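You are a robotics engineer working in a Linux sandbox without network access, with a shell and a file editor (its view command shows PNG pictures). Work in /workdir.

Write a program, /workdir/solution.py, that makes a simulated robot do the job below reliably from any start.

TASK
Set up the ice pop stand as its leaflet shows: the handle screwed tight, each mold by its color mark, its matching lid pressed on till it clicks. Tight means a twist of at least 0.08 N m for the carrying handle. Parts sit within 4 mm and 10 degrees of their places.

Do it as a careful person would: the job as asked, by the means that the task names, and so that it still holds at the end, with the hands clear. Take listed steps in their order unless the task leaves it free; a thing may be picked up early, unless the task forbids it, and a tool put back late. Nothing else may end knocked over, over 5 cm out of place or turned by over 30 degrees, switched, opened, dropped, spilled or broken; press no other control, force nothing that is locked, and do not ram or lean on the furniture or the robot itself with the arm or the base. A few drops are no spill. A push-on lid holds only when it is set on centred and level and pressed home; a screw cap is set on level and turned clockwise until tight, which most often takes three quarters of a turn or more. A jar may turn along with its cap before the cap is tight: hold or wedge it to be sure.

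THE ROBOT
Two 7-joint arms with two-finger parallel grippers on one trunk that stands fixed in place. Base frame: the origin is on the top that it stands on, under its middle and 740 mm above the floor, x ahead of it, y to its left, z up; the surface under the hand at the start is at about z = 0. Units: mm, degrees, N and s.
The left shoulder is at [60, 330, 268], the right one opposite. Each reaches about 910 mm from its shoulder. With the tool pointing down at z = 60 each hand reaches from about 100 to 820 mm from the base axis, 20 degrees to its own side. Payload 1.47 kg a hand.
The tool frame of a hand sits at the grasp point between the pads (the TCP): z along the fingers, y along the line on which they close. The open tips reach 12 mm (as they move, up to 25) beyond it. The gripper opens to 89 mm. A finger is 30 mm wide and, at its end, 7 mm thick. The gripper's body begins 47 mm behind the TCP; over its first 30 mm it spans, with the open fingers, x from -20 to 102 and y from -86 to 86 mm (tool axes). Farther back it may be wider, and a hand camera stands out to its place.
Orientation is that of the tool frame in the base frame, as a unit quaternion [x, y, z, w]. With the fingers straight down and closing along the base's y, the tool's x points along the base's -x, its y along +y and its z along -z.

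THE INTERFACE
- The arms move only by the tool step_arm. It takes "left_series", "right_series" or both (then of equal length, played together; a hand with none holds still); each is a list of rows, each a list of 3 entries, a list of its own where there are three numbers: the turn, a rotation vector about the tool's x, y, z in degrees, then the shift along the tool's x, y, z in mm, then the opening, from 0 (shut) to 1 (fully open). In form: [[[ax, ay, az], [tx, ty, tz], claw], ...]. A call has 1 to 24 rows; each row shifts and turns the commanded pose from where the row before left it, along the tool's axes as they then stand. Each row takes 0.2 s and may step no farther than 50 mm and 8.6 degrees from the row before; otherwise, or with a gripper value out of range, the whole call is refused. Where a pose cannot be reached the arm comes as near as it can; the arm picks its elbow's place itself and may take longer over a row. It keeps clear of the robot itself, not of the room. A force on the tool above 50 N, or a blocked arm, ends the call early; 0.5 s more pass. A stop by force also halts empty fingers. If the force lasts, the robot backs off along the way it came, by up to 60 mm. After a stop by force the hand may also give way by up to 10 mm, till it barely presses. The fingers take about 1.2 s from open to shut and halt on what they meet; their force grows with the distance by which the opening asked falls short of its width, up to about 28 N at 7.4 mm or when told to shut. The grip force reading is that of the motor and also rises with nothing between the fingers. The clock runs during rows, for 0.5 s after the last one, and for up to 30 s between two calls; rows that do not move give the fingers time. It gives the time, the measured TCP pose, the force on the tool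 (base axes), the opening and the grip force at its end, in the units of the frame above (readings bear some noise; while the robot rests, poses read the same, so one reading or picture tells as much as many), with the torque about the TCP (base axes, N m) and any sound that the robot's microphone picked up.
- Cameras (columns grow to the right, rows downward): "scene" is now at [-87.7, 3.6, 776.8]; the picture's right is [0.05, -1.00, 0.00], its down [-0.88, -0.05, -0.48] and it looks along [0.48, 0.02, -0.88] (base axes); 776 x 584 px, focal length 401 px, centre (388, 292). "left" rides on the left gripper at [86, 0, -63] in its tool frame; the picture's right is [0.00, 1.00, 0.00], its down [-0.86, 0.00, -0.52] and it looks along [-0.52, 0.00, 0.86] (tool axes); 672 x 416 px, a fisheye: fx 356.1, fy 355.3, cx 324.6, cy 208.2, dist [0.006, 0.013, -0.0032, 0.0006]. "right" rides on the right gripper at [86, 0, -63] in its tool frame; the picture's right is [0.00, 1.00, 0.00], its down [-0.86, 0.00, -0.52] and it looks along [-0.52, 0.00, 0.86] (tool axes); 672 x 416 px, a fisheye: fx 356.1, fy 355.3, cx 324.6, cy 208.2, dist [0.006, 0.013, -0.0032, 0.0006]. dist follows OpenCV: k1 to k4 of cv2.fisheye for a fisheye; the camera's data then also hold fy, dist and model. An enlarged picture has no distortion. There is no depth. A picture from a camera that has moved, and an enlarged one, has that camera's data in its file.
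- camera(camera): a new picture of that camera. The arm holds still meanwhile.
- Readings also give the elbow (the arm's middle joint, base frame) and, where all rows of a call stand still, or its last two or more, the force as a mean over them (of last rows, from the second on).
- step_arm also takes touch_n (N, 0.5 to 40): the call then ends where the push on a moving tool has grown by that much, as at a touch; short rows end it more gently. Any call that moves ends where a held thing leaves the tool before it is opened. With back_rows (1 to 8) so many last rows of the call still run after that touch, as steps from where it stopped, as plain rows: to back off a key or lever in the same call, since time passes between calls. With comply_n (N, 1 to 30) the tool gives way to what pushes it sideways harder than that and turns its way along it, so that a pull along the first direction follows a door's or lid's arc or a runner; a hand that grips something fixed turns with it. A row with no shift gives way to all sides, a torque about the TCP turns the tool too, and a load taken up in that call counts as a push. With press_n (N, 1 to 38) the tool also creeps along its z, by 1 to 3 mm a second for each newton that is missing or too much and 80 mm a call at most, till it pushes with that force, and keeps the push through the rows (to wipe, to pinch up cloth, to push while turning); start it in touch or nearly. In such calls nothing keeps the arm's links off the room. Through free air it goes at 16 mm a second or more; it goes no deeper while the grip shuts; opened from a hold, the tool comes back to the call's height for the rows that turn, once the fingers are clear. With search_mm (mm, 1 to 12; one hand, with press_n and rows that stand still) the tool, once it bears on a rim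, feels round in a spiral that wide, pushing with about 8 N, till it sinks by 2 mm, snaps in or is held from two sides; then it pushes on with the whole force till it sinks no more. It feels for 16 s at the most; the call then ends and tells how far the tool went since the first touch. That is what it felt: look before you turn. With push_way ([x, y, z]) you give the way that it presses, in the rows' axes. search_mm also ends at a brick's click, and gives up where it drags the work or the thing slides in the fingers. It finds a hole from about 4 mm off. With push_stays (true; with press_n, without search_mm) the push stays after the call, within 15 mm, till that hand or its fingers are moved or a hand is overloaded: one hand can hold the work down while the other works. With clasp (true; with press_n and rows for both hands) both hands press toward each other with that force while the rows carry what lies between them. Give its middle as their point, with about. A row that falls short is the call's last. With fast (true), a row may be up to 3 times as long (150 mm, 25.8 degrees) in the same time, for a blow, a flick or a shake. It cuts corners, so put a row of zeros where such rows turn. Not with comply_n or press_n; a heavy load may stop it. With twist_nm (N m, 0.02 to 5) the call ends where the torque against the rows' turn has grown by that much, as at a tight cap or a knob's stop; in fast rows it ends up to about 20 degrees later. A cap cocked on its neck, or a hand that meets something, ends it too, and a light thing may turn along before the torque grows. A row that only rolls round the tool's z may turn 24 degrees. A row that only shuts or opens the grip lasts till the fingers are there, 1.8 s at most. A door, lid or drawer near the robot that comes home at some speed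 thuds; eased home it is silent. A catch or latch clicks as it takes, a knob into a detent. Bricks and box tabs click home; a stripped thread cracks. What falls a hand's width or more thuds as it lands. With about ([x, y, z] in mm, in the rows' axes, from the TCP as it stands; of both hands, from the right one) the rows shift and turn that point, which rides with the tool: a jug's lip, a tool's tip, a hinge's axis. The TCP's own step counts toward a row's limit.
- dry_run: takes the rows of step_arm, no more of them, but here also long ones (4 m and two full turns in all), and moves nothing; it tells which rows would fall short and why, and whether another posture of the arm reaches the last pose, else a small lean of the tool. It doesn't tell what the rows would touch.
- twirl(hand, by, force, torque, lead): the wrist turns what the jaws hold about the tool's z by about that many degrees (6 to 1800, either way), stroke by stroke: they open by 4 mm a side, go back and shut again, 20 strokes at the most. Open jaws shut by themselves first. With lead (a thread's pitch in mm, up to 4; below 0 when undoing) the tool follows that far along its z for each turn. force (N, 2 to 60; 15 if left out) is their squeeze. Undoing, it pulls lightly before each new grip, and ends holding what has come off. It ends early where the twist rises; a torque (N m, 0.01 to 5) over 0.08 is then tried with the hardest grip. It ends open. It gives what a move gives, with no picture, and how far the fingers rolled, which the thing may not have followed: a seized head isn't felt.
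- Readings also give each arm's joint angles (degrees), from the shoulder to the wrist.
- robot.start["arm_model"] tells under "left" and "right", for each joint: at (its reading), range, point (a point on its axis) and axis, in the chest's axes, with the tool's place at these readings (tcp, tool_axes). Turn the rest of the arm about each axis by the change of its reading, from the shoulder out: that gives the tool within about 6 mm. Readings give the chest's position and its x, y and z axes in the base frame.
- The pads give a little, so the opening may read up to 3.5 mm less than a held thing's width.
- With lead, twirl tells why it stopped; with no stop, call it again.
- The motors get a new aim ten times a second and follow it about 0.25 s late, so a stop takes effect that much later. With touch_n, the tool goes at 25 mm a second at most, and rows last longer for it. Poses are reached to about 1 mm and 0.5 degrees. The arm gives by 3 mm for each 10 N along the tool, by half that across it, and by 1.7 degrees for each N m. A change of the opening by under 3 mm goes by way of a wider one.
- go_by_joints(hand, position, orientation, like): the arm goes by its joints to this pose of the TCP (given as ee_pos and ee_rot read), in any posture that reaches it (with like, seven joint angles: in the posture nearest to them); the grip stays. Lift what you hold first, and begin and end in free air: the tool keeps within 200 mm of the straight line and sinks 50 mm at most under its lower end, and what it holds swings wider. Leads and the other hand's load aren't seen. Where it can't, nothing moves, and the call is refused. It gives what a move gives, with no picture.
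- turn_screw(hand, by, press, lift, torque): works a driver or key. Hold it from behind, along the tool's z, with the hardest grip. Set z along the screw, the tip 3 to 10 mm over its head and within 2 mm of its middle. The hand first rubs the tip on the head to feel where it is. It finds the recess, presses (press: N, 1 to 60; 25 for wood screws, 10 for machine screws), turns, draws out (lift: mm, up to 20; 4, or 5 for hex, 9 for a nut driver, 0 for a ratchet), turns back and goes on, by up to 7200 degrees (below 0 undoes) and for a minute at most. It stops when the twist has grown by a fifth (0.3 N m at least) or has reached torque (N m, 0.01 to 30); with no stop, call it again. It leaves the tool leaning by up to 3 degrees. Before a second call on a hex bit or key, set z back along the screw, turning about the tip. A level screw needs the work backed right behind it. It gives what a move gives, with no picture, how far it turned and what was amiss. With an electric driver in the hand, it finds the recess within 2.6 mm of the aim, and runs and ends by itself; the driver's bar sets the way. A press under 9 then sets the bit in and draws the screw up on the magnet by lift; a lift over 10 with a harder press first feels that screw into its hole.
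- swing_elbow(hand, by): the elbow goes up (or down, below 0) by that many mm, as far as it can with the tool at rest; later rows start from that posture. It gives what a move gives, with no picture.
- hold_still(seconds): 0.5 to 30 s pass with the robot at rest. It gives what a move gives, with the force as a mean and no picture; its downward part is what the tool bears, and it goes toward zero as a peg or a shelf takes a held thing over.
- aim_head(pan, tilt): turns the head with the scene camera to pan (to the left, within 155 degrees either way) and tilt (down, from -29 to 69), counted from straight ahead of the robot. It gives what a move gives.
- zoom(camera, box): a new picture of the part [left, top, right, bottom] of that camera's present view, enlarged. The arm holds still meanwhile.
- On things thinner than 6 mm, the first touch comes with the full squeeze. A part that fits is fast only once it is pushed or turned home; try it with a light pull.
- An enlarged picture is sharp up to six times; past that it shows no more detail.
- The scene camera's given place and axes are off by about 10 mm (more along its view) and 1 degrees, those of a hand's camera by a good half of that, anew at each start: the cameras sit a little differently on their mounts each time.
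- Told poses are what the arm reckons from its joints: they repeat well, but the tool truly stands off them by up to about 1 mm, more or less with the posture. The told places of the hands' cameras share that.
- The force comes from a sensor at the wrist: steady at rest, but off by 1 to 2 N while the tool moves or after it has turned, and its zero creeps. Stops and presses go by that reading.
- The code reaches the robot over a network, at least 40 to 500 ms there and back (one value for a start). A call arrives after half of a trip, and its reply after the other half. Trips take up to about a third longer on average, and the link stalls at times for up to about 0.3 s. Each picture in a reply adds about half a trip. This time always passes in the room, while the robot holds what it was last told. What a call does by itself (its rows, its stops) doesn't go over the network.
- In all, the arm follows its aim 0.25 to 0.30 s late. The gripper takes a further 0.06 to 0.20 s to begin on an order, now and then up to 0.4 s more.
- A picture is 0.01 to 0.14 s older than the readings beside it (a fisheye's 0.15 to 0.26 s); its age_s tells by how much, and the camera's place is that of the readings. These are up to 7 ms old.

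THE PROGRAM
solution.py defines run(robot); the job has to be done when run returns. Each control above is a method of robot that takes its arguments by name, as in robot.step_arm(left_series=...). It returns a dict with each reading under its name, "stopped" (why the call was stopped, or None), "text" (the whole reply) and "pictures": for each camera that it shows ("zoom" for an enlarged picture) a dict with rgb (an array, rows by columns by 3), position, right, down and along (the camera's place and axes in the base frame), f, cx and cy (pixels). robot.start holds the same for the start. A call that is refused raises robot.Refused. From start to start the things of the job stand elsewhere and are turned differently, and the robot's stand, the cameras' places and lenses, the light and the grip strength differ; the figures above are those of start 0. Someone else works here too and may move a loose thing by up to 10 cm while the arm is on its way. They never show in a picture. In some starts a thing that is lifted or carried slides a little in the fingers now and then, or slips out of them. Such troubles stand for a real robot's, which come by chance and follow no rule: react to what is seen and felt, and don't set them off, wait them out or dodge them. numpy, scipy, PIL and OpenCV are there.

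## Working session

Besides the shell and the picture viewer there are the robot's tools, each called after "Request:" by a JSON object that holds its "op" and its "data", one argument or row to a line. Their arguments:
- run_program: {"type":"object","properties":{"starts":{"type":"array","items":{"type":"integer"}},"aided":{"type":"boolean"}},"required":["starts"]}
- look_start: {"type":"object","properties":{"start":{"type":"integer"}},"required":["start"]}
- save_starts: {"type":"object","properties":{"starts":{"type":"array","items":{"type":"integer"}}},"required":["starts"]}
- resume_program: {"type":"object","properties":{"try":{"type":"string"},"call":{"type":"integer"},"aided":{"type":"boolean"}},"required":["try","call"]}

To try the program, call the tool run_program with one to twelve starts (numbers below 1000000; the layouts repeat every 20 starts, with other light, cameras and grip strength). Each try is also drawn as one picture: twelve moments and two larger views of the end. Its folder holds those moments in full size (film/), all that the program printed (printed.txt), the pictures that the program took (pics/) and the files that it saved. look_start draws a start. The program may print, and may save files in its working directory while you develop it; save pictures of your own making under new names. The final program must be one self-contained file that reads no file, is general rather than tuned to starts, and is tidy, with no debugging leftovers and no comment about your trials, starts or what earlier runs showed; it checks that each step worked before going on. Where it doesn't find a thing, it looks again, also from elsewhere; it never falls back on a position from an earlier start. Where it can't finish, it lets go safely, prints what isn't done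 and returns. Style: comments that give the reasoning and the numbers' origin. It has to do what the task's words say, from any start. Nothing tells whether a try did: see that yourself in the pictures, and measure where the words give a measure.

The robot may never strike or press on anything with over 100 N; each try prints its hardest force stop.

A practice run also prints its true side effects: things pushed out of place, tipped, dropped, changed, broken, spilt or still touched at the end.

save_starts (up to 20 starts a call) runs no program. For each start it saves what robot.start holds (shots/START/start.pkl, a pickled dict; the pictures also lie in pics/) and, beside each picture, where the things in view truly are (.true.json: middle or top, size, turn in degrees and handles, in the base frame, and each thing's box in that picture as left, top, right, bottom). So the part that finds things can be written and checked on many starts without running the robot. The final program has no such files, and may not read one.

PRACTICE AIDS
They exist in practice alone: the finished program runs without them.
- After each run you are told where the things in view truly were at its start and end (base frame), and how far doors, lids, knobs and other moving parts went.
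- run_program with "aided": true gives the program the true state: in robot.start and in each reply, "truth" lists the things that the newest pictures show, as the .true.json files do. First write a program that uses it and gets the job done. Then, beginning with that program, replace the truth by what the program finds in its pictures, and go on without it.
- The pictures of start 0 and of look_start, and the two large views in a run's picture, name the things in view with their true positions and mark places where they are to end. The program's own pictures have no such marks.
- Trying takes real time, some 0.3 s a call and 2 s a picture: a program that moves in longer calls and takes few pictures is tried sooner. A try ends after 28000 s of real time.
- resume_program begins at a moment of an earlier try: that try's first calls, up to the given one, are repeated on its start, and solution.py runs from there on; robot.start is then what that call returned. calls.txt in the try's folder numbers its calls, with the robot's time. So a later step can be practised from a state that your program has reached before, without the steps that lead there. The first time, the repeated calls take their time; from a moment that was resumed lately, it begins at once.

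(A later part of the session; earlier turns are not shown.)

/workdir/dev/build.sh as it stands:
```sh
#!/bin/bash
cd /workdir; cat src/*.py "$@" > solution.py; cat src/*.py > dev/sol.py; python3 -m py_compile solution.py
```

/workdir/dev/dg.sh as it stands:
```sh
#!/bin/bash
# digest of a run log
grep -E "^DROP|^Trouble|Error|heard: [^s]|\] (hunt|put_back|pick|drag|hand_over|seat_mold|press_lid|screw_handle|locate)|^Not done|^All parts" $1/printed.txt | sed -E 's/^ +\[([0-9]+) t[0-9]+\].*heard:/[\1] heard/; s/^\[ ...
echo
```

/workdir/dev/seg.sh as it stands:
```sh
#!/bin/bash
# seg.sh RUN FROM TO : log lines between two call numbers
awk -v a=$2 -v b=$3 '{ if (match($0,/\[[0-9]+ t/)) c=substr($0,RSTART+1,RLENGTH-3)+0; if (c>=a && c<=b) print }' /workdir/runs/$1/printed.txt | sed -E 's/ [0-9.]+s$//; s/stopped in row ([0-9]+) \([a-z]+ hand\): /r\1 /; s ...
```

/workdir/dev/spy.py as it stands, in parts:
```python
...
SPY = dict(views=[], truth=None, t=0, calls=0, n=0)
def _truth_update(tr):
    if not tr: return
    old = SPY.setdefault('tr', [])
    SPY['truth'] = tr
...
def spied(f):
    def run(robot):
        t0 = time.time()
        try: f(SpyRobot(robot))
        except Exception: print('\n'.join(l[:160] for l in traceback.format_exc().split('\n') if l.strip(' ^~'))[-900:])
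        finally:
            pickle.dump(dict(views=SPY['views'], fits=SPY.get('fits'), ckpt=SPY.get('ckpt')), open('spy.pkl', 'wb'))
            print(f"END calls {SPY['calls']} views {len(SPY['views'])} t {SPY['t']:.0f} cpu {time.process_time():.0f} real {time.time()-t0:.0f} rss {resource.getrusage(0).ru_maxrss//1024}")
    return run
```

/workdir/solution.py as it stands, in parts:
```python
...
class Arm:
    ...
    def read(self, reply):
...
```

```bash
cd /workdir/dev; python3 - <<'EOF'
s=open('spy.py').read()
s=s.replace("def _truth_update(tr):","""import builtins
_LOG = []
def print(*a, **k):
    line = ' '.join(map(str, a)); _LOG.append(line)
    if line.startswith(('Trouble', 'All parts', 'Not done', 'END', 'DROP')) or 'Error' in line: builtins.print(line[:400])
def _truth_update(tr):""",1)
s=s.replace("""rss {resource.getrusage(0).ru_maxrss//1024}")""","""rss {resource.getrusage(0).ru_maxrss//1024}")
            open('log.txt', 'w').write('\\n'.join(_LOG) + '\\n')""")
open('spy.py','w').write(s)
EOF
sed -i 's#\$1/printed.txt#$(ls $1/log.txt $1/printed.txt 2>/dev/null | head -1)#' dg.sh; sed -i 's#/workdir/runs/\$1/printed.txt#$(ls /workdir/runs/$1/log.txt /workdir/runs/$1/printed.txt 2>/dev/null | head -1)#' seg.sh; bash build.sh dev/spy.py dev/full.py; tail -12 ../solution.py | cut -c1-160
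```

```text
def spied(f):
    def run(robot):
        t0 = time.time()
        try: f(SpyRobot(robot))
        except Exception: print('\n'.join(l[:160] for l in traceback.format_exc().split('\n') if l.strip(' ^~'))[-900:])
        finally:
            pickle.dump(dict(views=SPY['views'], fits=SPY.get('fits'), ckpt=SPY.get('ckpt')), open('spy.pkl', 'wb'))
            print(f"END calls {SPY['calls']} views {len(SPY['views'])} t {SPY['t']:.0f} cpu {time.process_time():.0f} real {time.time()-t0:.0f} rss {resource.ge
            open('log.txt', 'w').write('\n'.join(_LOG) + '\n')
    return run
trace(Job, 'fetch', 'pick', 'drag', 'hand_over', 'seat_mold', 'press_lid', 'screw_handle', 'hold_stand', 'hunt', 'put_back', 'look_round', 'locate', 'inspect')
run = spied(run)
```

Request:
{"op": "run_program", "data": {
  "starts": [201,203,204,205,210,211],
  "aided": true
}}

```text
start 201: the program ran to its end; ended at 1030 s after 403 calls; force stops 0; side effects: none; picture: runs/028_start201/film.png
truly, at the start (base frame, mm): pop stand middle [200.0, 13.0, 25.0], turned 87.0 degrees; pop mold middle [223.0, 192.0, 21.0], turned -91.0 degrees; pop mold middle [348.0, 189.0, 21.0], turned -91.0 degrees; pop mold middle [285.0, 277.0, 21.0], turned -91.0 degrees; pop mold middle [400.0, 274.0, 21.0], turned -91.0 degrees; pop mold middle [236.0, -170.0, 21.0], turned -90.0 degrees; pop mold middle [321.0, -256.0, 21.0], turned -90.0 degrees; stick lid middle [360.0, 83.0, 71.0], turned -90.0 degrees; stick lid middle [360.0, 7.0, 71.0], turned -90.0 degrees; stick lid middle [360.0, -69.0, 71.0], turned -90.0 degrees; stick lid middle [428.0, 83.0, 71.0], turned -90.0 degrees; stick lid middle [428.0, 7.0, 71.0], turned -90.0 degrees; stick lid middle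 [428.0, -69.0, 71.0], turned -90.0 degrees; carrying handle middle [393.0, -188.0, 82.0], turned -26.0 degrees; handle board middle [324.0, -213.0, 16.0], turned -90.0 degrees; lid rack middle [399.0, 7.0, 40.0], turned -90.0 degrees
truly, at the end (base frame, mm): pop stand middle [199.0, 13.0, 25.0], turned 86.0 degrees; pop mold middle [236.0, 75.0, 50.0], turned 89.0 degrees; pop mold middle [171.0, 81.0, 50.0], turned -95.0 degrees; pop mold middle [226.0, -55.0, 50.0], turned 88.0 degrees; pop mold middle [167.0, 15.0, 50.0], turned -92.0 degrees; pop mold middle [232.0, 11.0, 50.0], turned 86.0 degrees; pop mold middle [162.0, -51.0, 50.0], turned -96.0 degrees; stick lid middle [226.0, -55.0, 83.0], turned -92.0 degrees; stick lid middle [162.0, -51.0, 83.0], turned 85.0 degrees; stick lid middle [232.0, 11.0, 83.0], turned -94.0 degrees; stick lid middle [171.0, 81.0, 83.0], turned -95.0 degrees; stick lid middle [236.0, 75.0, 83.0], turned 88.0 degrees; stick lid middle [167.0, 15.0, 83.0], turned -92.0 degrees; carrying handle middle [199.0, 13.0, 109.0], turned -29.0 degrees; mold board middle [311.0, 233.0, 16.0], turned -91.0 degrees; handle board middle [324.0, -213.0, 16.0], turned -90.0 degrees
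Trouble: the blue mold has slid in the right hand.
All parts are fitted.
END calls 403 views 101 t 1029 cpu 102 real 1566 rss 296

start 203: the program ran to its end; ended at 1074 s after 396 calls; force stops 0; side effects: none; picture: runs/028_start203/film.png
truly, at the start (base frame, mm): pop stand middle [253.0, 43.0, 25.0], turned -90.0 degrees; pop mold middle [232.0, 250.0, 21.0], turned -92.0 degrees; pop mold middle [357.0, 246.0, 21.0], turned -92.0 degrees; pop mold middle [294.0, 334.0, 21.0], turned -92.0 degrees; pop mold middle [409.0, 331.0, 21.0], turned -92.0 degrees; pop mold middle [225.0, -127.0, 21.0], turned -92.0 degrees; pop mold middle [307.0, -215.0, 21.0], turned -92.0 degrees; stick lid middle [360.0, 133.0, 71.0], turned -90.0 degrees; stick lid middle [360.0, 57.0, 71.0], turned -90.0 degrees; stick lid middle [360.0, -19.0, 71.0], turned -90.0 degrees; stick lid middle [428.0, 133.0, 71.0], turned -90.0 degrees; stick lid middle [428.0, 57.0, 71.0], turned -90.0 degrees; stick lid middle [428.0, -19.0, 71.0], turned -90.0 degrees; carrying handle middle [397.0, -130.0, 82.0], turned -92.0 degrees; mold board middle [320.0, 290.0, 16.0], turned -92.0 degrees; lid rack middle [399.0, 57.0, 40.0], turned -90.0 degrees
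truly, at the end (base frame, mm): pop stand middle [253.0, 43.0, 25.0], turned -90.0 degrees; pop mold middle [220.0, -23.0, 50.0], turned -88.0 degrees; pop mold middle [284.0, -23.0, 50.0], turned 90.0 degrees; pop mold middle [221.0, 109.0, 50.0], turned -89.0 degrees; pop mold middle [286.0, 44.0, 50.0], turned 91.0 degrees; pop mold middle [220.0, 44.0, 50.0], turned -90.0 degrees; pop mold middle [286.0, 109.0, 50.0], turned 90.0 degrees; stick lid middle [221.0, 109.0, 83.0], turned 91.0 degrees; stick lid middle [286.0, 109.0, 83.0], turned -89.0 degrees; stick lid middle [220.0, 44.0, 83.0], turned 90.0 degrees; stick lid middle [284.0, -23.0, 83.0], turned 90.0 degrees; stick lid middle [220.0, -23.0, 83.0], turned -88.0 degrees; stick lid middle [286.0, 44.0, 83.0], turned 92.0 degrees; carrying handle middle [253.0, 43.0, 109.0], turned -83.0 degrees; mold board middle [320.0, 290.0, 16.0], turned -92.0 degrees; handle board middle [311.0, -172.0, 16.0], turned -92.0 degrees
Trouble: the purple mold slipped out of the left hand.
All parts are fitted.
END calls 396 views 97 t 1072 cpu 106 real 1591 rss 296

start 204: the program ran to its end; ended at 987 s after 368 calls; force stops 0; side effects: none; picture: runs/028_start204/film.png
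truly, at the start (base frame, mm): pop stand middle [294.0, 1.0, 25.0], turned 92.0 degrees; pop mold middle [286.0, 184.0, 21.0], turned -90.0 degrees; pop mold middle [411.0, 184.0, 21.0], turned -90.0 degrees; pop mold middle [346.0, 270.0, 21.0], turned -90.0 degrees; pop mold middle [461.0, 270.0, 21.0], turned -90.0 degrees; pop mold middle [271.0, -191.0, 21.0], turned -87.0 degrees; pop mold middle [361.0, -272.0, 21.0], turned -87.0 degrees; stick lid middle [410.0, 83.0, 71.0], turned -90.0 degrees; stick lid middle [410.0, 7.0, 71.0], turned -90.0 degrees; stick lid middle [410.0, -69.0, 71.0], turned -90.0 degrees; stick lid middle [478.0, 83.0, 71.0], turned -90.0 degrees; stick lid middle [478.0, 7.0, 71.0], turned -90.0 degrees; stick lid middle [478.0, -69.0, 71.0], turned -90.0 degrees; carrying handle middle [444.0, -217.0, 82.0], turned 72.0 degrees; handle board middle [361.0, -229.0, 16.0], turned -87.0 degrees; lid rack middle [449.0, 7.0, 40.0], turned -90.0 degrees
truly, at the end (base frame, mm): pop stand middle [294.0, 1.0, 25.0], turned 91.0 degrees; pop mold middle [325.0, 66.0, 50.0], turned 89.0 degrees; pop mold middle [259.0, 66.0, 50.0], turned -89.0 degrees; pop mold middle [328.0, -66.0, 50.0], turned 91.0 degrees; pop mold middle [261.0, 0.0, 50.0], turned -90.0 degrees; pop mold middle [327.0, 2.0, 50.0], turned 93.0 degrees; pop mold middle [262.0, -66.0, 50.0], turned -88.0 degrees; stick lid middle [328.0, -66.0, 83.0], turned -89.0 degrees; stick lid middle [262.0, -66.0, 83.0], turned 92.0 degrees; stick lid middle [327.0, 2.0, 83.0], turned -88.0 degrees; stick lid middle [259.0, 66.0, 83.0], turned -89.0 degrees; stick lid middle [325.0, 66.0, 83.0], turned 90.0 degrees; stick lid middle [261.0, 1.0, 83.0], turned -90.0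 degrees; carrying handle middle [294.0, 1.0, 109.0], turned 78.0 degrees; mold board middle [374.0, 227.0, 16.0], turned -90.0 degrees; handle board middle [361.0, -229.0, 16.0], turned -87.0 degrees
All parts are fitted.
END calls 368 views 94 t 985 cpu 98 real 1486 rss 293

start 205: the program ran to its end; ended at 901 s after 377 calls; force stops 0; side effects: none; picture: runs/028_start205/film.png
truly, at the start (base frame, mm): pop stand middle [203.0, -7.0, 25.0], turned -90.0 degrees; pop mold middle [186.0, 184.0, 21.0], turned -90.0 degrees; pop mold middle [311.0, 184.0, 21.0], turned -90.0 degrees; pop mold middle [246.0, 270.0, 21.0], turned -90.0 degrees; pop mold middle [361.0, 270.0, 21.0], turned -90.0 degrees; pop mold middle [181.0, -177.0, 21.0], turned -89.0 degrees; pop mold middle [267.0, -262.0, 21.0], turned -89.0 degrees; stick lid middle [310.0, 83.0, 71.0], turned -90.0 degrees; stick lid middle [310.0, 7.0, 71.0], turned -90.0 degrees; stick lid middle [310.0, -69.0, 71.0], turned -90.0 degrees; stick lid middle [378.0, 83.0, 71.0], turned -90.0 degrees; stick lid middle [378.0, 7.0, 71.0], turned -90.0 degrees; stick lid middle [378.0, -69.0, 71.0], turned -90.0 degrees; carrying handle middle [373.0, -150.0, 82.0], turned -87.0 degrees; ice pop leaflet middle [520.0, -7.0, 133.0], turned -90.0 degrees; lid rack middle [349.0, 7.0, 40.0], turned -90.0 degrees
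truly, at the end (base frame, mm): pop stand middle [203.0, -7.0, 25.0], turned -90.0 degrees; pop mold middle [170.0, -74.0, 50.0], turned -88.0 degrees; pop mold middle [236.0, -73.0, 50.0], turned 90.0 degrees; pop mold middle [171.0, 58.0, 50.0], turned -89.0 degrees; pop mold middle [236.0, -8.0, 50.0], turned 90.0 degrees; pop mold middle [170.0, -7.0, 50.0], turned -90.0 degrees; pop mold middle [236.0, 59.0, 50.0], turned 91.0 degrees; stick lid middle [170.0, 58.0, 83.0], turned 91.0 degrees; stick lid middle [236.0, 59.0, 83.0], turned -89.0 degrees; stick lid middle [170.0, -7.0, 83.0], turned 90.0 degrees; stick lid middle [236.0, -73.0, 83.0], turned 90.0 degrees; stick lid middle [170.0, -74.0, 83.0], turned -89.0 degrees; stick lid middle [236.0, -8.0, 83.0], turned 91.0 degrees; carrying handle middle [203.0, -7.0, 109.0], turned -86.0 degrees; mold board middle [274.0, 227.0, 16.0], turned -90.0 degrees; handle board middle [269.0, -219.0, 16.0], turned -89.0 degrees
All parts are fitted.
END calls 377 views 94 t 900 cpu 97 real 1417 rss 298

start 210: the program ran to its end; ended at 1038 s after 405 calls; force stops 0; side effects: none; picture: runs/028_start210/film.png
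truly, at the start (base frame, mm): pop stand middle [303.0, -7.0, 25.0], turned -90.0 degrees; pop mold middle [249.0, 191.0, 21.0], turned -85.0 degrees; pop mold middle [374.0, 201.0, 21.0], turned -85.0 degrees; pop mold middle [302.0, 281.0, 21.0], turned -85.0 degrees; pop mold middle [417.0, 291.0, 21.0], turned -85.0 degrees; pop mold middle [286.0, -170.0, 21.0], turned -90.0 degrees; pop mold middle [371.0, -256.0, 21.0], turned -90.0 degrees; stick lid middle [410.0, 83.0, 71.0], turned -90.0 degrees; stick lid middle [410.0, 7.0, 71.0], turned -90.0 degrees; stick lid middle [410.0, -69.0, 71.0], turned -90.0 degrees; stick lid middle [478.0, 83.0, 71.0], turned -90.0 degrees; stick lid middle [478.0, 7.0, 71.0], turned -90.0 degrees; stick lid middle [478.0, -69.0, 71.0], turned -90.0 degrees; carrying handle middle [445.0, -224.0, 82.0], turned -74.0 degrees; handle board middle [374.0, -213.0, 16.0], turned -90.0 degrees; mold board middle [333.0, 241.0, 16.0], turned -85.0 degrees
truly, at the end (base frame, mm): pop stand middle [303.0, -7.0, 25.0], turned -90.0 degrees; pop mold middle [270.0, -73.0, 50.0], turned -90.0 degrees; pop mold middle [336.0, -74.0, 50.0], turned 91.0 degrees; pop mold middle [270.0, 60.0, 50.0], turned -88.0 degrees; pop mold middle [336.0, -7.0, 50.0], turned 92.0 degrees; pop mold middle [271.0, -7.0, 50.0], turned -90.0 degrees; pop mold middle [335.0, 58.0, 50.0], turned 91.0 degrees; stick lid middle [270.0, 60.0, 83.0], turned 91.0 degrees; stick lid middle [335.0, 58.0, 83.0], turned -88.0 degrees; stick lid middle [271.0, -7.0, 83.0], turned 91.0 degrees; stick lid middle [336.0, -74.0, 83.0], turned 90.0 degrees; stick lid middle [270.0, -73.0, 83.0], turned -90.0 degrees; stick lid middle [336.0, -7.0, 83.0], turned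 91.0 degrees; carrying handle middle [303.0, -7.0, 109.0], turned -77.0 degrees; mold board middle [333.0, 241.0, 16.0], turned -85.0 degrees; handle board middle [374.0, -213.0, 16.0], turned -90.0 degrees
Trouble: the yellow mold is no longer where it was.
Trouble: the yellow mold had to be moved into the open first.
All parts are fitted.
END calls 405 views 103 t 1037 cpu 114 real 1537 rss 296

start 211: the program ran to its end; ended at 971 s after 366 calls; force stops 0; side effects: none; picture: runs/028_start211/film.png
truly, at the start (base frame, mm): pop stand middle [303.0, -7.0, 25.0], turned -90.0 degrees; pop mold middle [263.0, 207.0, 21.0], turned -88.0 degrees; pop mold middle [388.0, 211.0, 21.0], turned -88.0 degrees; pop mold middle [320.0, 295.0, 21.0], turned -88.0 degrees; pop mold middle [435.0, 298.0, 21.0], turned -88.0 degrees; pop mold middle [286.0, -170.0, 21.0], turned -90.0 degrees; pop mold middle [371.0, -256.0, 21.0], turned -90.0 degrees; stick lid middle [410.0, 83.0, 71.0], turned -90.0 degrees; stick lid middle [410.0, 7.0, 71.0], turned -90.0 degrees; stick lid middle [410.0, -69.0, 71.0], turned -90.0 degrees; stick lid middle [478.0, 83.0, 71.0], turned -90.0 degrees; stick lid middle [478.0, 7.0, 71.0], turned -90.0 degrees; stick lid middle [478.0, -69.0, 71.0], turned -90.0 degrees; carrying handle middle [461.0, -133.0, 82.0], turned -139.0 degrees; lid rack middle [449.0, 7.0, 40.0], turned -90.0 degrees; ice pop leaflet middle [624.0, 7.0, 133.0], turned -91.0 degrees
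truly, at the end (base frame, mm): pop stand middle [303.0, -7.0, 25.0], turned -90.0 degrees; pop mold middle [271.0, -73.0, 50.0], turned -90.0 degrees; pop mold middle [336.0, -74.0, 50.0], turned 91.0 degrees; pop mold middle [271.0, 60.0, 50.0], turned -89.0 degrees; pop mold middle [336.0, -8.0, 50.0], turned 91.0 degrees; pop mold middle [270.0, -6.0, 50.0], turned -92.0 degrees; pop mold middle [336.0, 59.0, 50.0], turned 90.0 degrees; stick lid middle [271.0, 60.0, 83.0], turned 91.0 degrees; stick lid middle [336.0, 59.0, 83.0], turned -89.0 degrees; stick lid middle [270.0, -6.0, 83.0], turned 88.0 degrees; stick lid middle [336.0, -74.0, 83.0], turned 91.0 degrees; stick lid middle [271.0, -73.0, 83.0], turned -90.0 degrees; stick lid middle [336.0, -8.0, 83.0], turned 90.0 degrees; carrying handle middle [303.0, -7.0, 109.0], turned -137.0 degrees; mold board middle [349.0, 253.0, 16.0], turned -88.0 degrees; handle board middle [374.0, -213.0, 16.0], turned -90.0 degrees
All parts are fitted.
END calls 366 views 90 t 970 cpu 96 real 1480 rss 294
```

```bash
cd /workdir; grep -B7 -A1 "blue mold has slid" runs/028_start201/log.txt | cut -c1-150;  grep -B7 -A1 "blue mold has slid" runs/025_start167/printed.txt | cut -c1-150; bash dev/dg.sh runs/028_start203 | grep -A1 '!!' | cut -c1-300; bash dev/dg.sh runs/028_start210 | grep -A1 '!!' | cut -c1-300; for r in runs/028_*; do grep -c TOUCH $r/log.txt; done | xargs
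```

```text
   fit99 mold blue v33(l1) s1.00 [357.9 275.3  22.9] h-1 err[0.3 0.4 0.9] tilt 89/89 0.2s
   fit100 mold blue v34(l1) s1.00 [357.6 275.2  23.1] h-1 err[0.1 0.3 1.1] tilt 89/89 0.2s
[109 t342] hand_over left
   fit101 mold blue v36(r2) s0.98 [329.2 184.2 186.7] h90 err[ 0.3 -0.6 -0.2] tilt 30/30 0.3s
[122 t378] seat_mold right 
   fit102 stand any v38(r1) s1.00 [199.5  12.   37.4] h-4 err[ 0.6 -1.  -0.1] tilt 0/0 0.2s
   fit103 mold blue v38(r2) s0.90 [165.4  13.4 191.7] h-4 err[ 0.8 -0.6 -0.8] tilt 1/0 0.3s
Trouble: the blue mold has slid in the right hand.
[127 t390] look_round
   fit120 mold blue v36(l1) s0.77 [349.6 390.7  22.3] h2 err[ 1.1 -0.1  0.3] tilt 89/89 0.2s
[122 t374] hand_over left
   fit121 mold blue v38(r2) s0.88 [290.9 218.4 177.3] h90 err[0.9 2.8 0. ] tilt 52/52 0.2s
[135 t408] seat_mold right 
   fit122 stand any v40(r1) s0.97 [199.7 103.5  37.3] h-8 err[-0.3  0.5 -0.2] tilt 0/0 0.2s
   fit123 mold blue v40(r2) s0.66 [236.7  98.4 189.6] h169 err[-0.9  0.4 -7.9] tilt 1/1 0.3s
   fit124 mold blue v40(r2) s0.95 [238.   98.2 197. ] h171 err[ 0.5  0.2 -0.5] tilt 1/1 0.6s
Trouble: the blue mold has slid in the right hand.
[140 t421] look_round
!! the purple mold slipped out of the left hand.
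   173:hunt purple mold; 174:locate purple mold; 182:pick purple mold left side; 191:hand_over left; 204:seat_mold right; 215:pick black mold right side; 223:hand_over right; 238:seat_mold left; 249:pick green mold left side; 257:hand_over left; 270:seat_mold right; 283:pick yellow lid left end; 294
!! the yellow mold is no longer where it was.
   73:hunt yellow mold; 74:locate yellow mold; 83:drag yellow mold left; 
!! the yellow mold had to be moved into the open first.
   90:hunt yellow mold; 90:locate yellow mold; 98:pick yellow mold left side; 107:hand_over left; 119:seat_mold right; 131:pick blue mold left side; 139:hand_over left; 150:seat_mold right; 161:pick pink mold right side; 170:hand_over right; 182:seat_mold left; 196:pick purple mold left side; 204:ha
12 9 7 8 11 8
```

```bash
cd /workdir; ls; wc -l src/*.py; cat dev/build.sh; diff -r src /tmp/src_027 && echo same; ls runs | tail -20
```

```text
__pycache__
dev
dump.py
pics
runs
shots
solution.py
src
start0
     8 src/00_doc.py
   159 src/10_geometry.py
   104 src/20_shapes.py
   353 src/30_vision.py
   161 src/40_arm.py
   243 src/50_rig.py
   482 src/60_survey.py
   352 src/70_plan.py
   427 src/80_job.py
  2289 total
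#!/bin/bash
cd /workdir; cat src/*.py "$@" > solution.py; cat src/*.py > dev/sol.py; python3 -m py_compile solution.py
same
024_start162
025_start160
025_start166
025_start167
025_start168
025_start177
025_start179
026_start7
027_start169
027_start172
027_start174
027_start175
027_start182
027_start187
028_start201
028_start203
028_start204
028_start205
028_start210
028_start211
```

```bash
cd /workdir; cat src/80_job.py
```

```text
# ---------------------------------------------------------------------------
# The job
# ---------------------------------------------------------------------------

ATTEMPTS = 14           # at one part
SEARCHES = 2            # of the whole table, before a part is given up as lost
FAULTS = Trouble, ValueError, cv2.error     # a picture that can't be worked on is a trouble like any other
NEAREST_STAND = 193.0   # any nearer, there is no room for a hand between the inner slots and the head's pole
DRAG_FORCE = 5.0        # N: well over the 1 to 2 N by which the force reading is off
THREAD_PITCH = 1.25     # the stud is an M8
TWIST = 0.15            # N m: about twice what counts as tight


class Job(Planner):

    # -- Taking parts

    def fetch(self, part):
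        """Take a part up; gives the arm that holds it. If it is boxed in, or each miss calls for
        something new, it is first lifted or dragged out."""
        plans = itertools.cycle(filter(None, self.plans(part)))
        misses = sum(np.linalg.norm(middle - part.middle()) < 30 for middle, _ in self.misses)
        plan = next(itertools.islice(plans, misses, None), None)
        if not plan:
            part.hint, part.pose = part.pose, None
            raise Trouble(f"there is no room to take the {part.name}")
        arm, grasp, way = plan
        self.misses.append((part.middle(), way[-1]))    # till it is up, or somewhere else
        self.retire(self.other(arm))
        if not grasp:
            self.drag(part, arm, way)
        else:
            self.pick(part, arm, grasp, way)
            if grasp.style != "rough":
                return arm
            part.home = None
            self.put_back(arm)
        raise Trouble(f"the {part.name} had to be moved into the open first")

    def drag(self, part, arm, way):
        self.grip(arm, 0.0)
        self.travel(arm, *way)
        if 3 < self.feel(arm, shift(z=-10) @ way[1], force=3.0) < 20:
            self.play(arm, stepped(arm.pose, [level_with(way[2], arm.pose)], 4), press_n=DRAG_FORCE,
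                      push_way=(arm.pose[:3, :3].T @ (0, 0, -1)).tolist())
        part.hint, part.pose = way[2] @ inverse(way[1]) @ part.pose, None
        self.move(arm, shift(z=80) @ arm.pose)

    def pick(self, part, arm, grasp, way):
        up = (way[0] - way[-1])[:3, 3] / distance(way[0], way[-1])
        self.grip(arm, grasp.opening)
        self.travel(arm, shift(*(85 * up)) @ way[-1], way[-1])
        # Look from above and once more from just over it: someone may have moved it meanwhile.
        part.home = part.pose
        for heights in ((42,), (36, 0)):
            view = self.look(arm, corners_of(part, 20))
            seen = self.sight(part, [view], (3, 3, 0.7, 0.1, 0.1, 3), LIKELY if grasp.style == "rough" else FAIR)
            if not seen or distance(part.pose, part.home) > 6:
                part.hint, part.pose = part.pose if seen else None, None
                raise Trouble(f"the {part.name} is no longer where it was")
            goal = part.pose @ grasp.tool
            short = self.feel(arm, *[shift(*(height * up)) @ goal for height in heights])
            if short > 5:
                break
        if short > 5 or not self.take(arm, part, grasp) or not self.lift(arm, grasp):
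            part.hint, part.pose = part.pose, None
            self.move(arm, shift(*(60 * up)) @ arm.pose)
            raise Trouble(f"the fingers did not get the {part.name} up")
        self.misses = []

    def take(self, arm, part, grasp):
        """Shut the fingers on a part, which centres it; if its width is wrong, open them again."""
        opening = arm.opening
        self.grip(arm, 0.0)
        # In a rough grasp the part may turn its narrow way.
        narrowest = 1.5 if grasp.style == "rough" else max(grasp.width - 4.5, grasp.width / 2)
        if not narrowest < arm.width < grasp.width + 4.5:
            self.grip(arm, opening)
            return False
        hold = inverse(arm.pose) @ part.pose
        arm.load, arm.hold, arm.held_width = part, shift(y=-(hold @ grasp.tool)[1, 3]) @ hold, arm.width
        return True

    def lift(self, arm, grasp):
        """Lift what has been taken; from a tight place by feel, and if it won't come, let go."""
        if grasp.style == "side" or grasp.style == "end" and arm.load.pose[2, 2] > 0.99:
            self.move(arm, shift(z=90) @ arm.pose)
            return True
        start = arm.pose
        for corners in self.ways_out(arm)[:4]:
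            if self.feel(arm, *corners, force=10.0) < 4:
                return True
            self.feel(arm, start, force=10.0)
        arm.load = None
        self.grip(arm, grasp.opening)
        return False

    def hand_over(self, giver):
        part, taker = giver.load, self.other(giver)
        place, grasp = self.plan_handover(giver)
        self.travel(giver, place, place @ shift(z=-60))
        self.grip(taker, grasp.width + WIDE)
        self.travel(taker, part.pose @ grasp.tool @ shift(z=-60), part.pose @ grasp.tool)
        self.sight_load(giver, [self.look(giver), self.look(taker)])
        goal = part.pose @ grasp.tool
        way = [goal @ shift(z=-back) for back in (50, 25, 0)]
        if gap(np.array(way)[:, None] @ hand_boxes(taker.width), giver.hand()) < 1.5 or not taker.can_go(way):
            raise Trouble(f"the {part.name} has slid in the {giver.side} hand")
        short = self.feel(taker, *way)
        try:
            self.check_load(giver)
            if short > 5 or not self.take(taker, part, grasp):
                raise Trouble(f"the fingers did not get round the {part.name}")
        except Trouble:
            self.move(taker, taker.pose @ shift(z=-60))
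            raise
        giver.load = None
        self.grip(giver, giver.width + AIR)
        self.move(giver, giver.pose @ shift(z=-60))
        self.retire(giver)
        self.check_load(taker)
        return taker

    def settle(self, arm, goal, sideways):
        """Lower a held part the last bit by feel; if it lands on an edge, try all round that, most of
        all sideways. Tells whether it came down to within 3 mm, or clicked."""
        clicks = self.clicks
        for off, across in ((0, 0), (-2.5, 0), (2.5, 0), (0, -1.5), (0, 1.5), (-5, 0), (5, 0)):
            aim = shift(*(off * sideways + across * np.cross((0, 0, 1), sideways))) @ goal
            self.feel(arm, shift(z=3) @ arm.pose, shift(z=10) @ aim, shift(z=-5) @ aim, force=5.0, stride=2.0)
            if (arm.pose - goal)[2, 3] < 3 or self.clicks > clicks:
                return True
        return False

    def put_back(self, arm):
        """Set a held part down by feel. It may tip over then, so it has to be found anew."""
        part = arm.load
        try:
            way = self.plan_rest(arm)
            self.retire(self.other(arm))
            self.travel(arm, *way)
        except Trouble:
            if not arm.load:
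                raise
            way = [level_with(arm.pose, shift(z=20))]   # with no way to a better place, straight down
        if self.feel(arm, shift(z=10) @ way[-1]) < 4:
            self.settle(arm, way[-1], way[-1][:3, 0] * (1, 1, 0))
        arm.load, part.hint, part.pose = None, part.pose, None
        self.grip(arm, arm.width + AIR)
        self.move(arm, shift(z=90) @ arm.pose)

    def bring(self, arm, way):
        """Carry a part to its way in. Any large turn is made first, beside the stand and the rack."""
        x, y, z = arm.pose[:3, 3]
        if abs(y - self.rack[1, 3]) < 130:
            y = self.rack[1, 3] + 200 * arm.sign
        stops = [pose.copy() for pose in (arm.pose, way[0])]
        for stop in stops:
            stop[:3, 3] = np.clip(x, 260, max(300, self.rack[0, 3] - 100)), y, max(z, way[0][2, 3] - 30)
        for stop, onward in zip(stops, ((), way)) if misturn(*stops) > 25 else ():
            try:
                poses = self.route(arm, stop, onward)
            except Trouble:
                break
            if distance(arm.pose, stop) > 10 or misturn(arm.pose, stop) > 10:
                if arm.at_ease(arm.follow(poses, arm.joints, spare=0.0)[-1]):
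                    self.play(arm, poses)
        self.travel(arm, *way)

    # -- Fitting them

    def line_up(self, arm, yaw):
        """Look at the seat and the held part in one picture; gives the way in as it then is."""
        part = arm.load
        # A mold's own hand sees it nearly end on, where its gloss mirrors what is behind it.
        views = self.side_view(self.other(arm), part) if part.kind == "mold" else []
        view = self.look(arm)
        if not self.sight(self.stand, [view], FLAT):
            raise Trouble("the stand is not where it was")
        self.sight_load(arm, views + [view])
        if part.kind == "lid" and not self.sight(self.base_of(part), [view], (1.5, 1.5, 0.1, 0.3, 0.3, 2), LIKELY):
            raise Trouble(f"the {part.colour} mold is not seen in its slot")
        way = self.way_in(part, arm.hold, yaw)
        if self.room_on(way, part, arm.hold) < 0.5 or not arm.can_go(way[1:]):
            raise Trouble(f"the {part.name} has slid in the {arm.side} hand")
        return way

    def back_out(self, arm, part, up):
        """Straight up out of the seat, then outward past the handle's knob."""
        self.move(arm, shift(z=30) @ arm.pose, shift(*(6 * self.outward(part) + (0, 0, up))) @ arm.pose)

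    def let_go(self, arm):
        """Leave a part in its seat, and look whether it sits there."""
        part, arm.load = arm.load, None
        self.grip(arm, arm.width + LOOSE)
        self.back_out(arm, part, 70)
        part.fitted = self.in_place(part, [self.look(arm)])
        if not part.fitted:
            raise Trouble(f"the {part.name} is not seen in its place")

    def seat_mold(self, arm, yaw):
        mold, way = arm.load, self.line_up(arm, yaw)
        self.ease(arm, *way[:-1])
        entered = self.settle(arm, shift(z=SLOT_DEPTH - 11) @ way[-1], self.outward(mold))
        # Only from deep in its slot does a mold drop home rather than topple.
        if not entered or self.feel(arm, level_with(arm.pose, way[-1]), force=8.0) > 6:
            raise Trouble(f"the {mold.name} stuck on its way into the slot")
        self.let_go(arm)

    def press_lid(self, arm, yaw):
        lid, clicks = arm.load, self.clicks
        # One look, from up high: lower down, the stick's tip is lost against a mold of its colour.
        way = self.line_up(arm, yaw)
        self.ease(arm, *way[:-1])
        if self.settle(arm, way[-1], self.outward(lid)):
            # A lid that is set on right clicks under a light touch; at 30 N its tab slides in the fingers.
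            for force in (10, 16, 22):
                if self.clicks == clicks:
                    self.feel(arm, shift(z=-8) @ arm.pose, force=force, stride=2.0)
        if self.clicks == clicks:
            raise Trouble(f"the {lid.name} did not click")
        self.let_go(arm)

    def hold_stand(self, helper, way):
        """Press on one end of the stand with shut fingers, clear of the other hand's way in."""
        place = self.plan_hold(helper, way)
        self.grip(helper, 0.0)
        self.travel(helper, shift(z=70) @ self.stand.pose @ place, self.stand.pose @ place)
        if not self.sight(self.stand, [self.look(helper)], FLAT):
            raise Trouble("the stand is not where it was")
        self.ease(helper, shift(z=10) @ self.stand.pose @ place)
        if not 2 < self.feel(helper, shift(z=-8) @ self.stand.pose @ place, force=3.0, stride=2.0) < 13:
            raise Trouble("the fingers did not meet the stand")
        self.call("step_arm", **{f"{helper.side}_series": [[[0, 0, 0], [0, 0, 0], 0.0]] * 4}, press_n=10,
                  push_stays=True, push_way=(helper.pose[:3, :3].T @ (0, 0, -1)).tolist())

    def stud_views(self):
        """The stud and what is just over it, enlarged, from both hands."""
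        near = carry(self.stand.pose, grid(1, 1, 1, 1) * (22, 22, 30) + (0, 0, 25))
        views = [self.look(arm, near) for arm in self.arms]
        for view in views:
            self.pin_to_stand(view)
        return views

    def set_on_stud(self, arm, yaw):
        """Lower the socket over the stud; tells whether it went on.

        It has under 1 mm of play, which is about how well a move lands, so this may take a few
        goes. Once on, it sinks 7 mm to where the thread begins.
        """
        handle = arm.load
        self.ease(arm, self.line_up(arm, yaw)[1])
        for go in range(8):
            self.sight_load(arm, self.stud_views())
            way = self.way_in(handle, arm.hold, yaw)
            if distance(arm.pose, way[1]) < 0.6 + 0.3 * go or go == 7:
                self.feel(arm, level_with(arm.pose, way[2]), force=3.0, stride=2.0)
                if (handle.pose - self.stand.pose)[2, 3] < STUD_HEIGHT - 4:
                    return True
            if go < 7:
                self.move(arm, way[1])
        return False

    def on_stud(self):
        """Whether the handle stands on the stud, where it may have caught the thread."""
        pose = inverse(self.stand.pose) @ self.handle.pose
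        return np.hypot(*pose[:2, 3]) < 6 and pose[2, 3] < STUD_HEIGHT - 3 and pose[2, 2] > 0.98

    def hand_for_knob(self):
        """The arm, its fingers opened, that can best turn the handle as it stands on the stud."""
        options = [(merit, arm, grasp) for arm in self.arms for merit, grasp in self.fittings(arm, self.handle)]
        if not options:
            raise Trouble("there is no room to turn the handle")
        _, arm, grasp = max(options, key=lambda option: option[0])
        arm.hold = grasp.hold
        self.grip(arm, grasp.opening)
        return arm

    def screw_handle(self, arm, yaw):
        handle, held = self.handle, bool(arm.load)
        on = not held or self.set_on_stud(arm, yaw)
        # The wrist turns about the tool's axis. If the handle has slid off that, and the stud
        # holds it up, take it anew.
        square = self.stand.pose @ pointing_down(heading(arm.pose) - heading(self.stand.pose))
        square = shift(z=END_HOLD["handle"] + PAD_MIDDLE + 4) @ square
        slid = np.linalg.norm((square - arm.pose)[:2, 3]) > 2 or misturn(square, arm.pose) > 2
        if slid and not on:
            raise Trouble("the handle did not go onto the stud")
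        arm.load, handle.pose = None, self.seat(handle)
        if slid or not held:
            self.grip(arm, END_WIDTH["handle"] + AIR)
            self.ease(arm, square)
        for _ in range(4):      # it takes three turns
            stop = self.call("twirl", hand=arm.side, by=720, torque=TWIST, lead=THREAD_PITCH)["stopped"] or ""
            if "torque" in stop:
                break
        arm.opening = arm.width
        # The stand gives way a little to the last twist.
        self.sight(self.stand, [self.look(each) for each in self.arms], FLAT)
        handle.pose = self.seat(handle)
        seen = self.sight(handle, self.stud_views(), (0.5, 0.5, 2, 0.5, 0.5, 0.1))
        if "torque" in stop and seen and distance(handle.pose, self.stand.pose) < 2.5:
            handle.pose, handle.fitted = self.seat(handle), True
            self.back_out(arm, handle, 70)
            return
        if stop:    # it has stuck above its seat
            self.call("twirl", hand=arm.side, by=-1440, lead=-THREAD_PITCH)
            self.grip(arm, END_WIDTH["handle"] + AIR)
        raise Trouble("the handle did not screw home")

    def carry_stand(self, arm, grasp, step):
        """Carry the stand a little way out, just clear of the table."""
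        self.retire(self.other(arm))
        self.grip(arm, grasp.opening)
        self.travel(arm, shift(z=70) @ self.handle.pose @ grasp.tool, self.handle.pose @ grasp.tool)
        if not self.sight(self.stand, [self.look(arm)], FLAT):
            raise Trouble("the stand is not where it was")
        goal = self.handle.pose @ grasp.tool
        if self.feel(arm, shift(z=40) @ goal, goal) < 4:
            self.grip(arm, 0.0)
            if arm.width > grasp.width - 4.5:
                self.move(arm, shift(z=5) @ goal)
                self.feel(arm, shift(z=5) @ step @ goal, force=10.0)
                self.move(arm, level_with(arm.pose, goal))
                self.shift_stand(shift(*(arm.pose - goal)[:2, 3]))
            self.grip(arm, grasp.opening)
        self.move(arm, shift(z=70) @ arm.pose)
        raise Trouble("the stand was too near to the robot to work on")

    # -- The whole

    def fit(self, part):
        """One attempt at a part, from wherever it is now."""
        arm = next((arm for arm in self.arms if arm.load is part), None)
        if not arm:
            plan = self.handle.fitted and self.stand.pose[0, 3] < NEAREST_STAND and self.plan_carry()
            if plan:
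                self.carry_stand(*plan)
            if part.pose is None:
                self.hunt(part)
            arm = self.hand_for_knob() if part is self.handle and self.on_stud() else self.fetch(part)
        for handovers in range(3):
            fitting = self.plan_fit(arm, part, arm.hold)
            if fitting or handovers == 2:
                break
            arm = self.hand_over(arm)
        if not fitting:
            raise Trouble(f"there is no room to fit the {part.name}")
        yaw, helper = fitting[1], self.other(arm)
        try:
            if part is self.handle:
                self.hold_stand(helper, self.way_in(part, arm.hold, yaw))
            self.bring(arm, self.way_in(part, arm.hold, yaw))
            {"handle": self.screw_handle, "mold": self.seat_mold, "lid": self.press_lid}[part.kind](arm, yaw)
        except Trouble:
            if arm.pose[2, 3] < 230:
                self.back_out(arm, part, 90)
            raise
        finally:
            if helper.pose[2, 3] < 100:
                self.move(helper, shift(z=70) @ helper.pose)

    def persist(self, part):
        """Attempts at a part, with a look round after each trouble."""
        failures = 0    # with the present grip; after three it is given up for a new one
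        for attempt in range(ATTEMPTS):
            if attempt % (ATTEMPTS // 2) == 0:  # in another posture, an arm may get where it fell short before
                self.barred = []
            try:
                if failures >= 3:
                    self.empty_hands()
                    failures = 0
                if self.in_doubt:
                    self.look_round()
                self.fit(part)
                return
            except FAULTS as fault:
                print(f"Trouble: {fault}.")
                self.in_doubt = True
                failures = failures + 1 if any(arm.load for arm in self.arms) else 0
                if part.searches == SEARCHES:
                    break
        self.empty_hands()

    def empty_hands(self):
        for arm in self.arms:
            if arm.load:
                self.put_back(arm)

    def assemble(self):
        """The handle, the molds and the lids, in the leaflet's order."""
        for part in self.parts[1:]:
            if not part.fitted and (part.kind != "lid" or self.base_of(part).fitted):
                self.persist(part)

    def inspect(self):
        """A last look at the whole. A lid in its place shows that its mold is in its own."""
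        self.look_round()
        scene = self.look(None, corners_of(self.handle, 100, self.stand.pose))
        for part in self.parts[1:]:
            if part.fitted and not (part.kind == "mold" and self.lids[part.colour].fitted):
                part.fitted = self.in_place(part, [scene])

    def stand_down(self):
        self.empty_hands()
        for arm in self.arms:
            self.retire(arm)


def tried(step, times):
    """Do a step till it ends without a fault, so many times at most; tells whether it did."""
    for _ in range(times):
        try:
            step()
            return True
        except FAULTS as fault:
            print(f"Trouble: {fault}.")
    return False


def run(robot):
    job = Job(robot)
    if tried(job.survey, 4) and tried(job.assemble, 1):
        tried(job.inspect, 2)
    tried(job.stand_down, 3)
    left = [part.name for part in job.parts[1:] if not part.fitted]
    print("Not done: " + ", ".join(left) if left else "All parts are fitted.")
```

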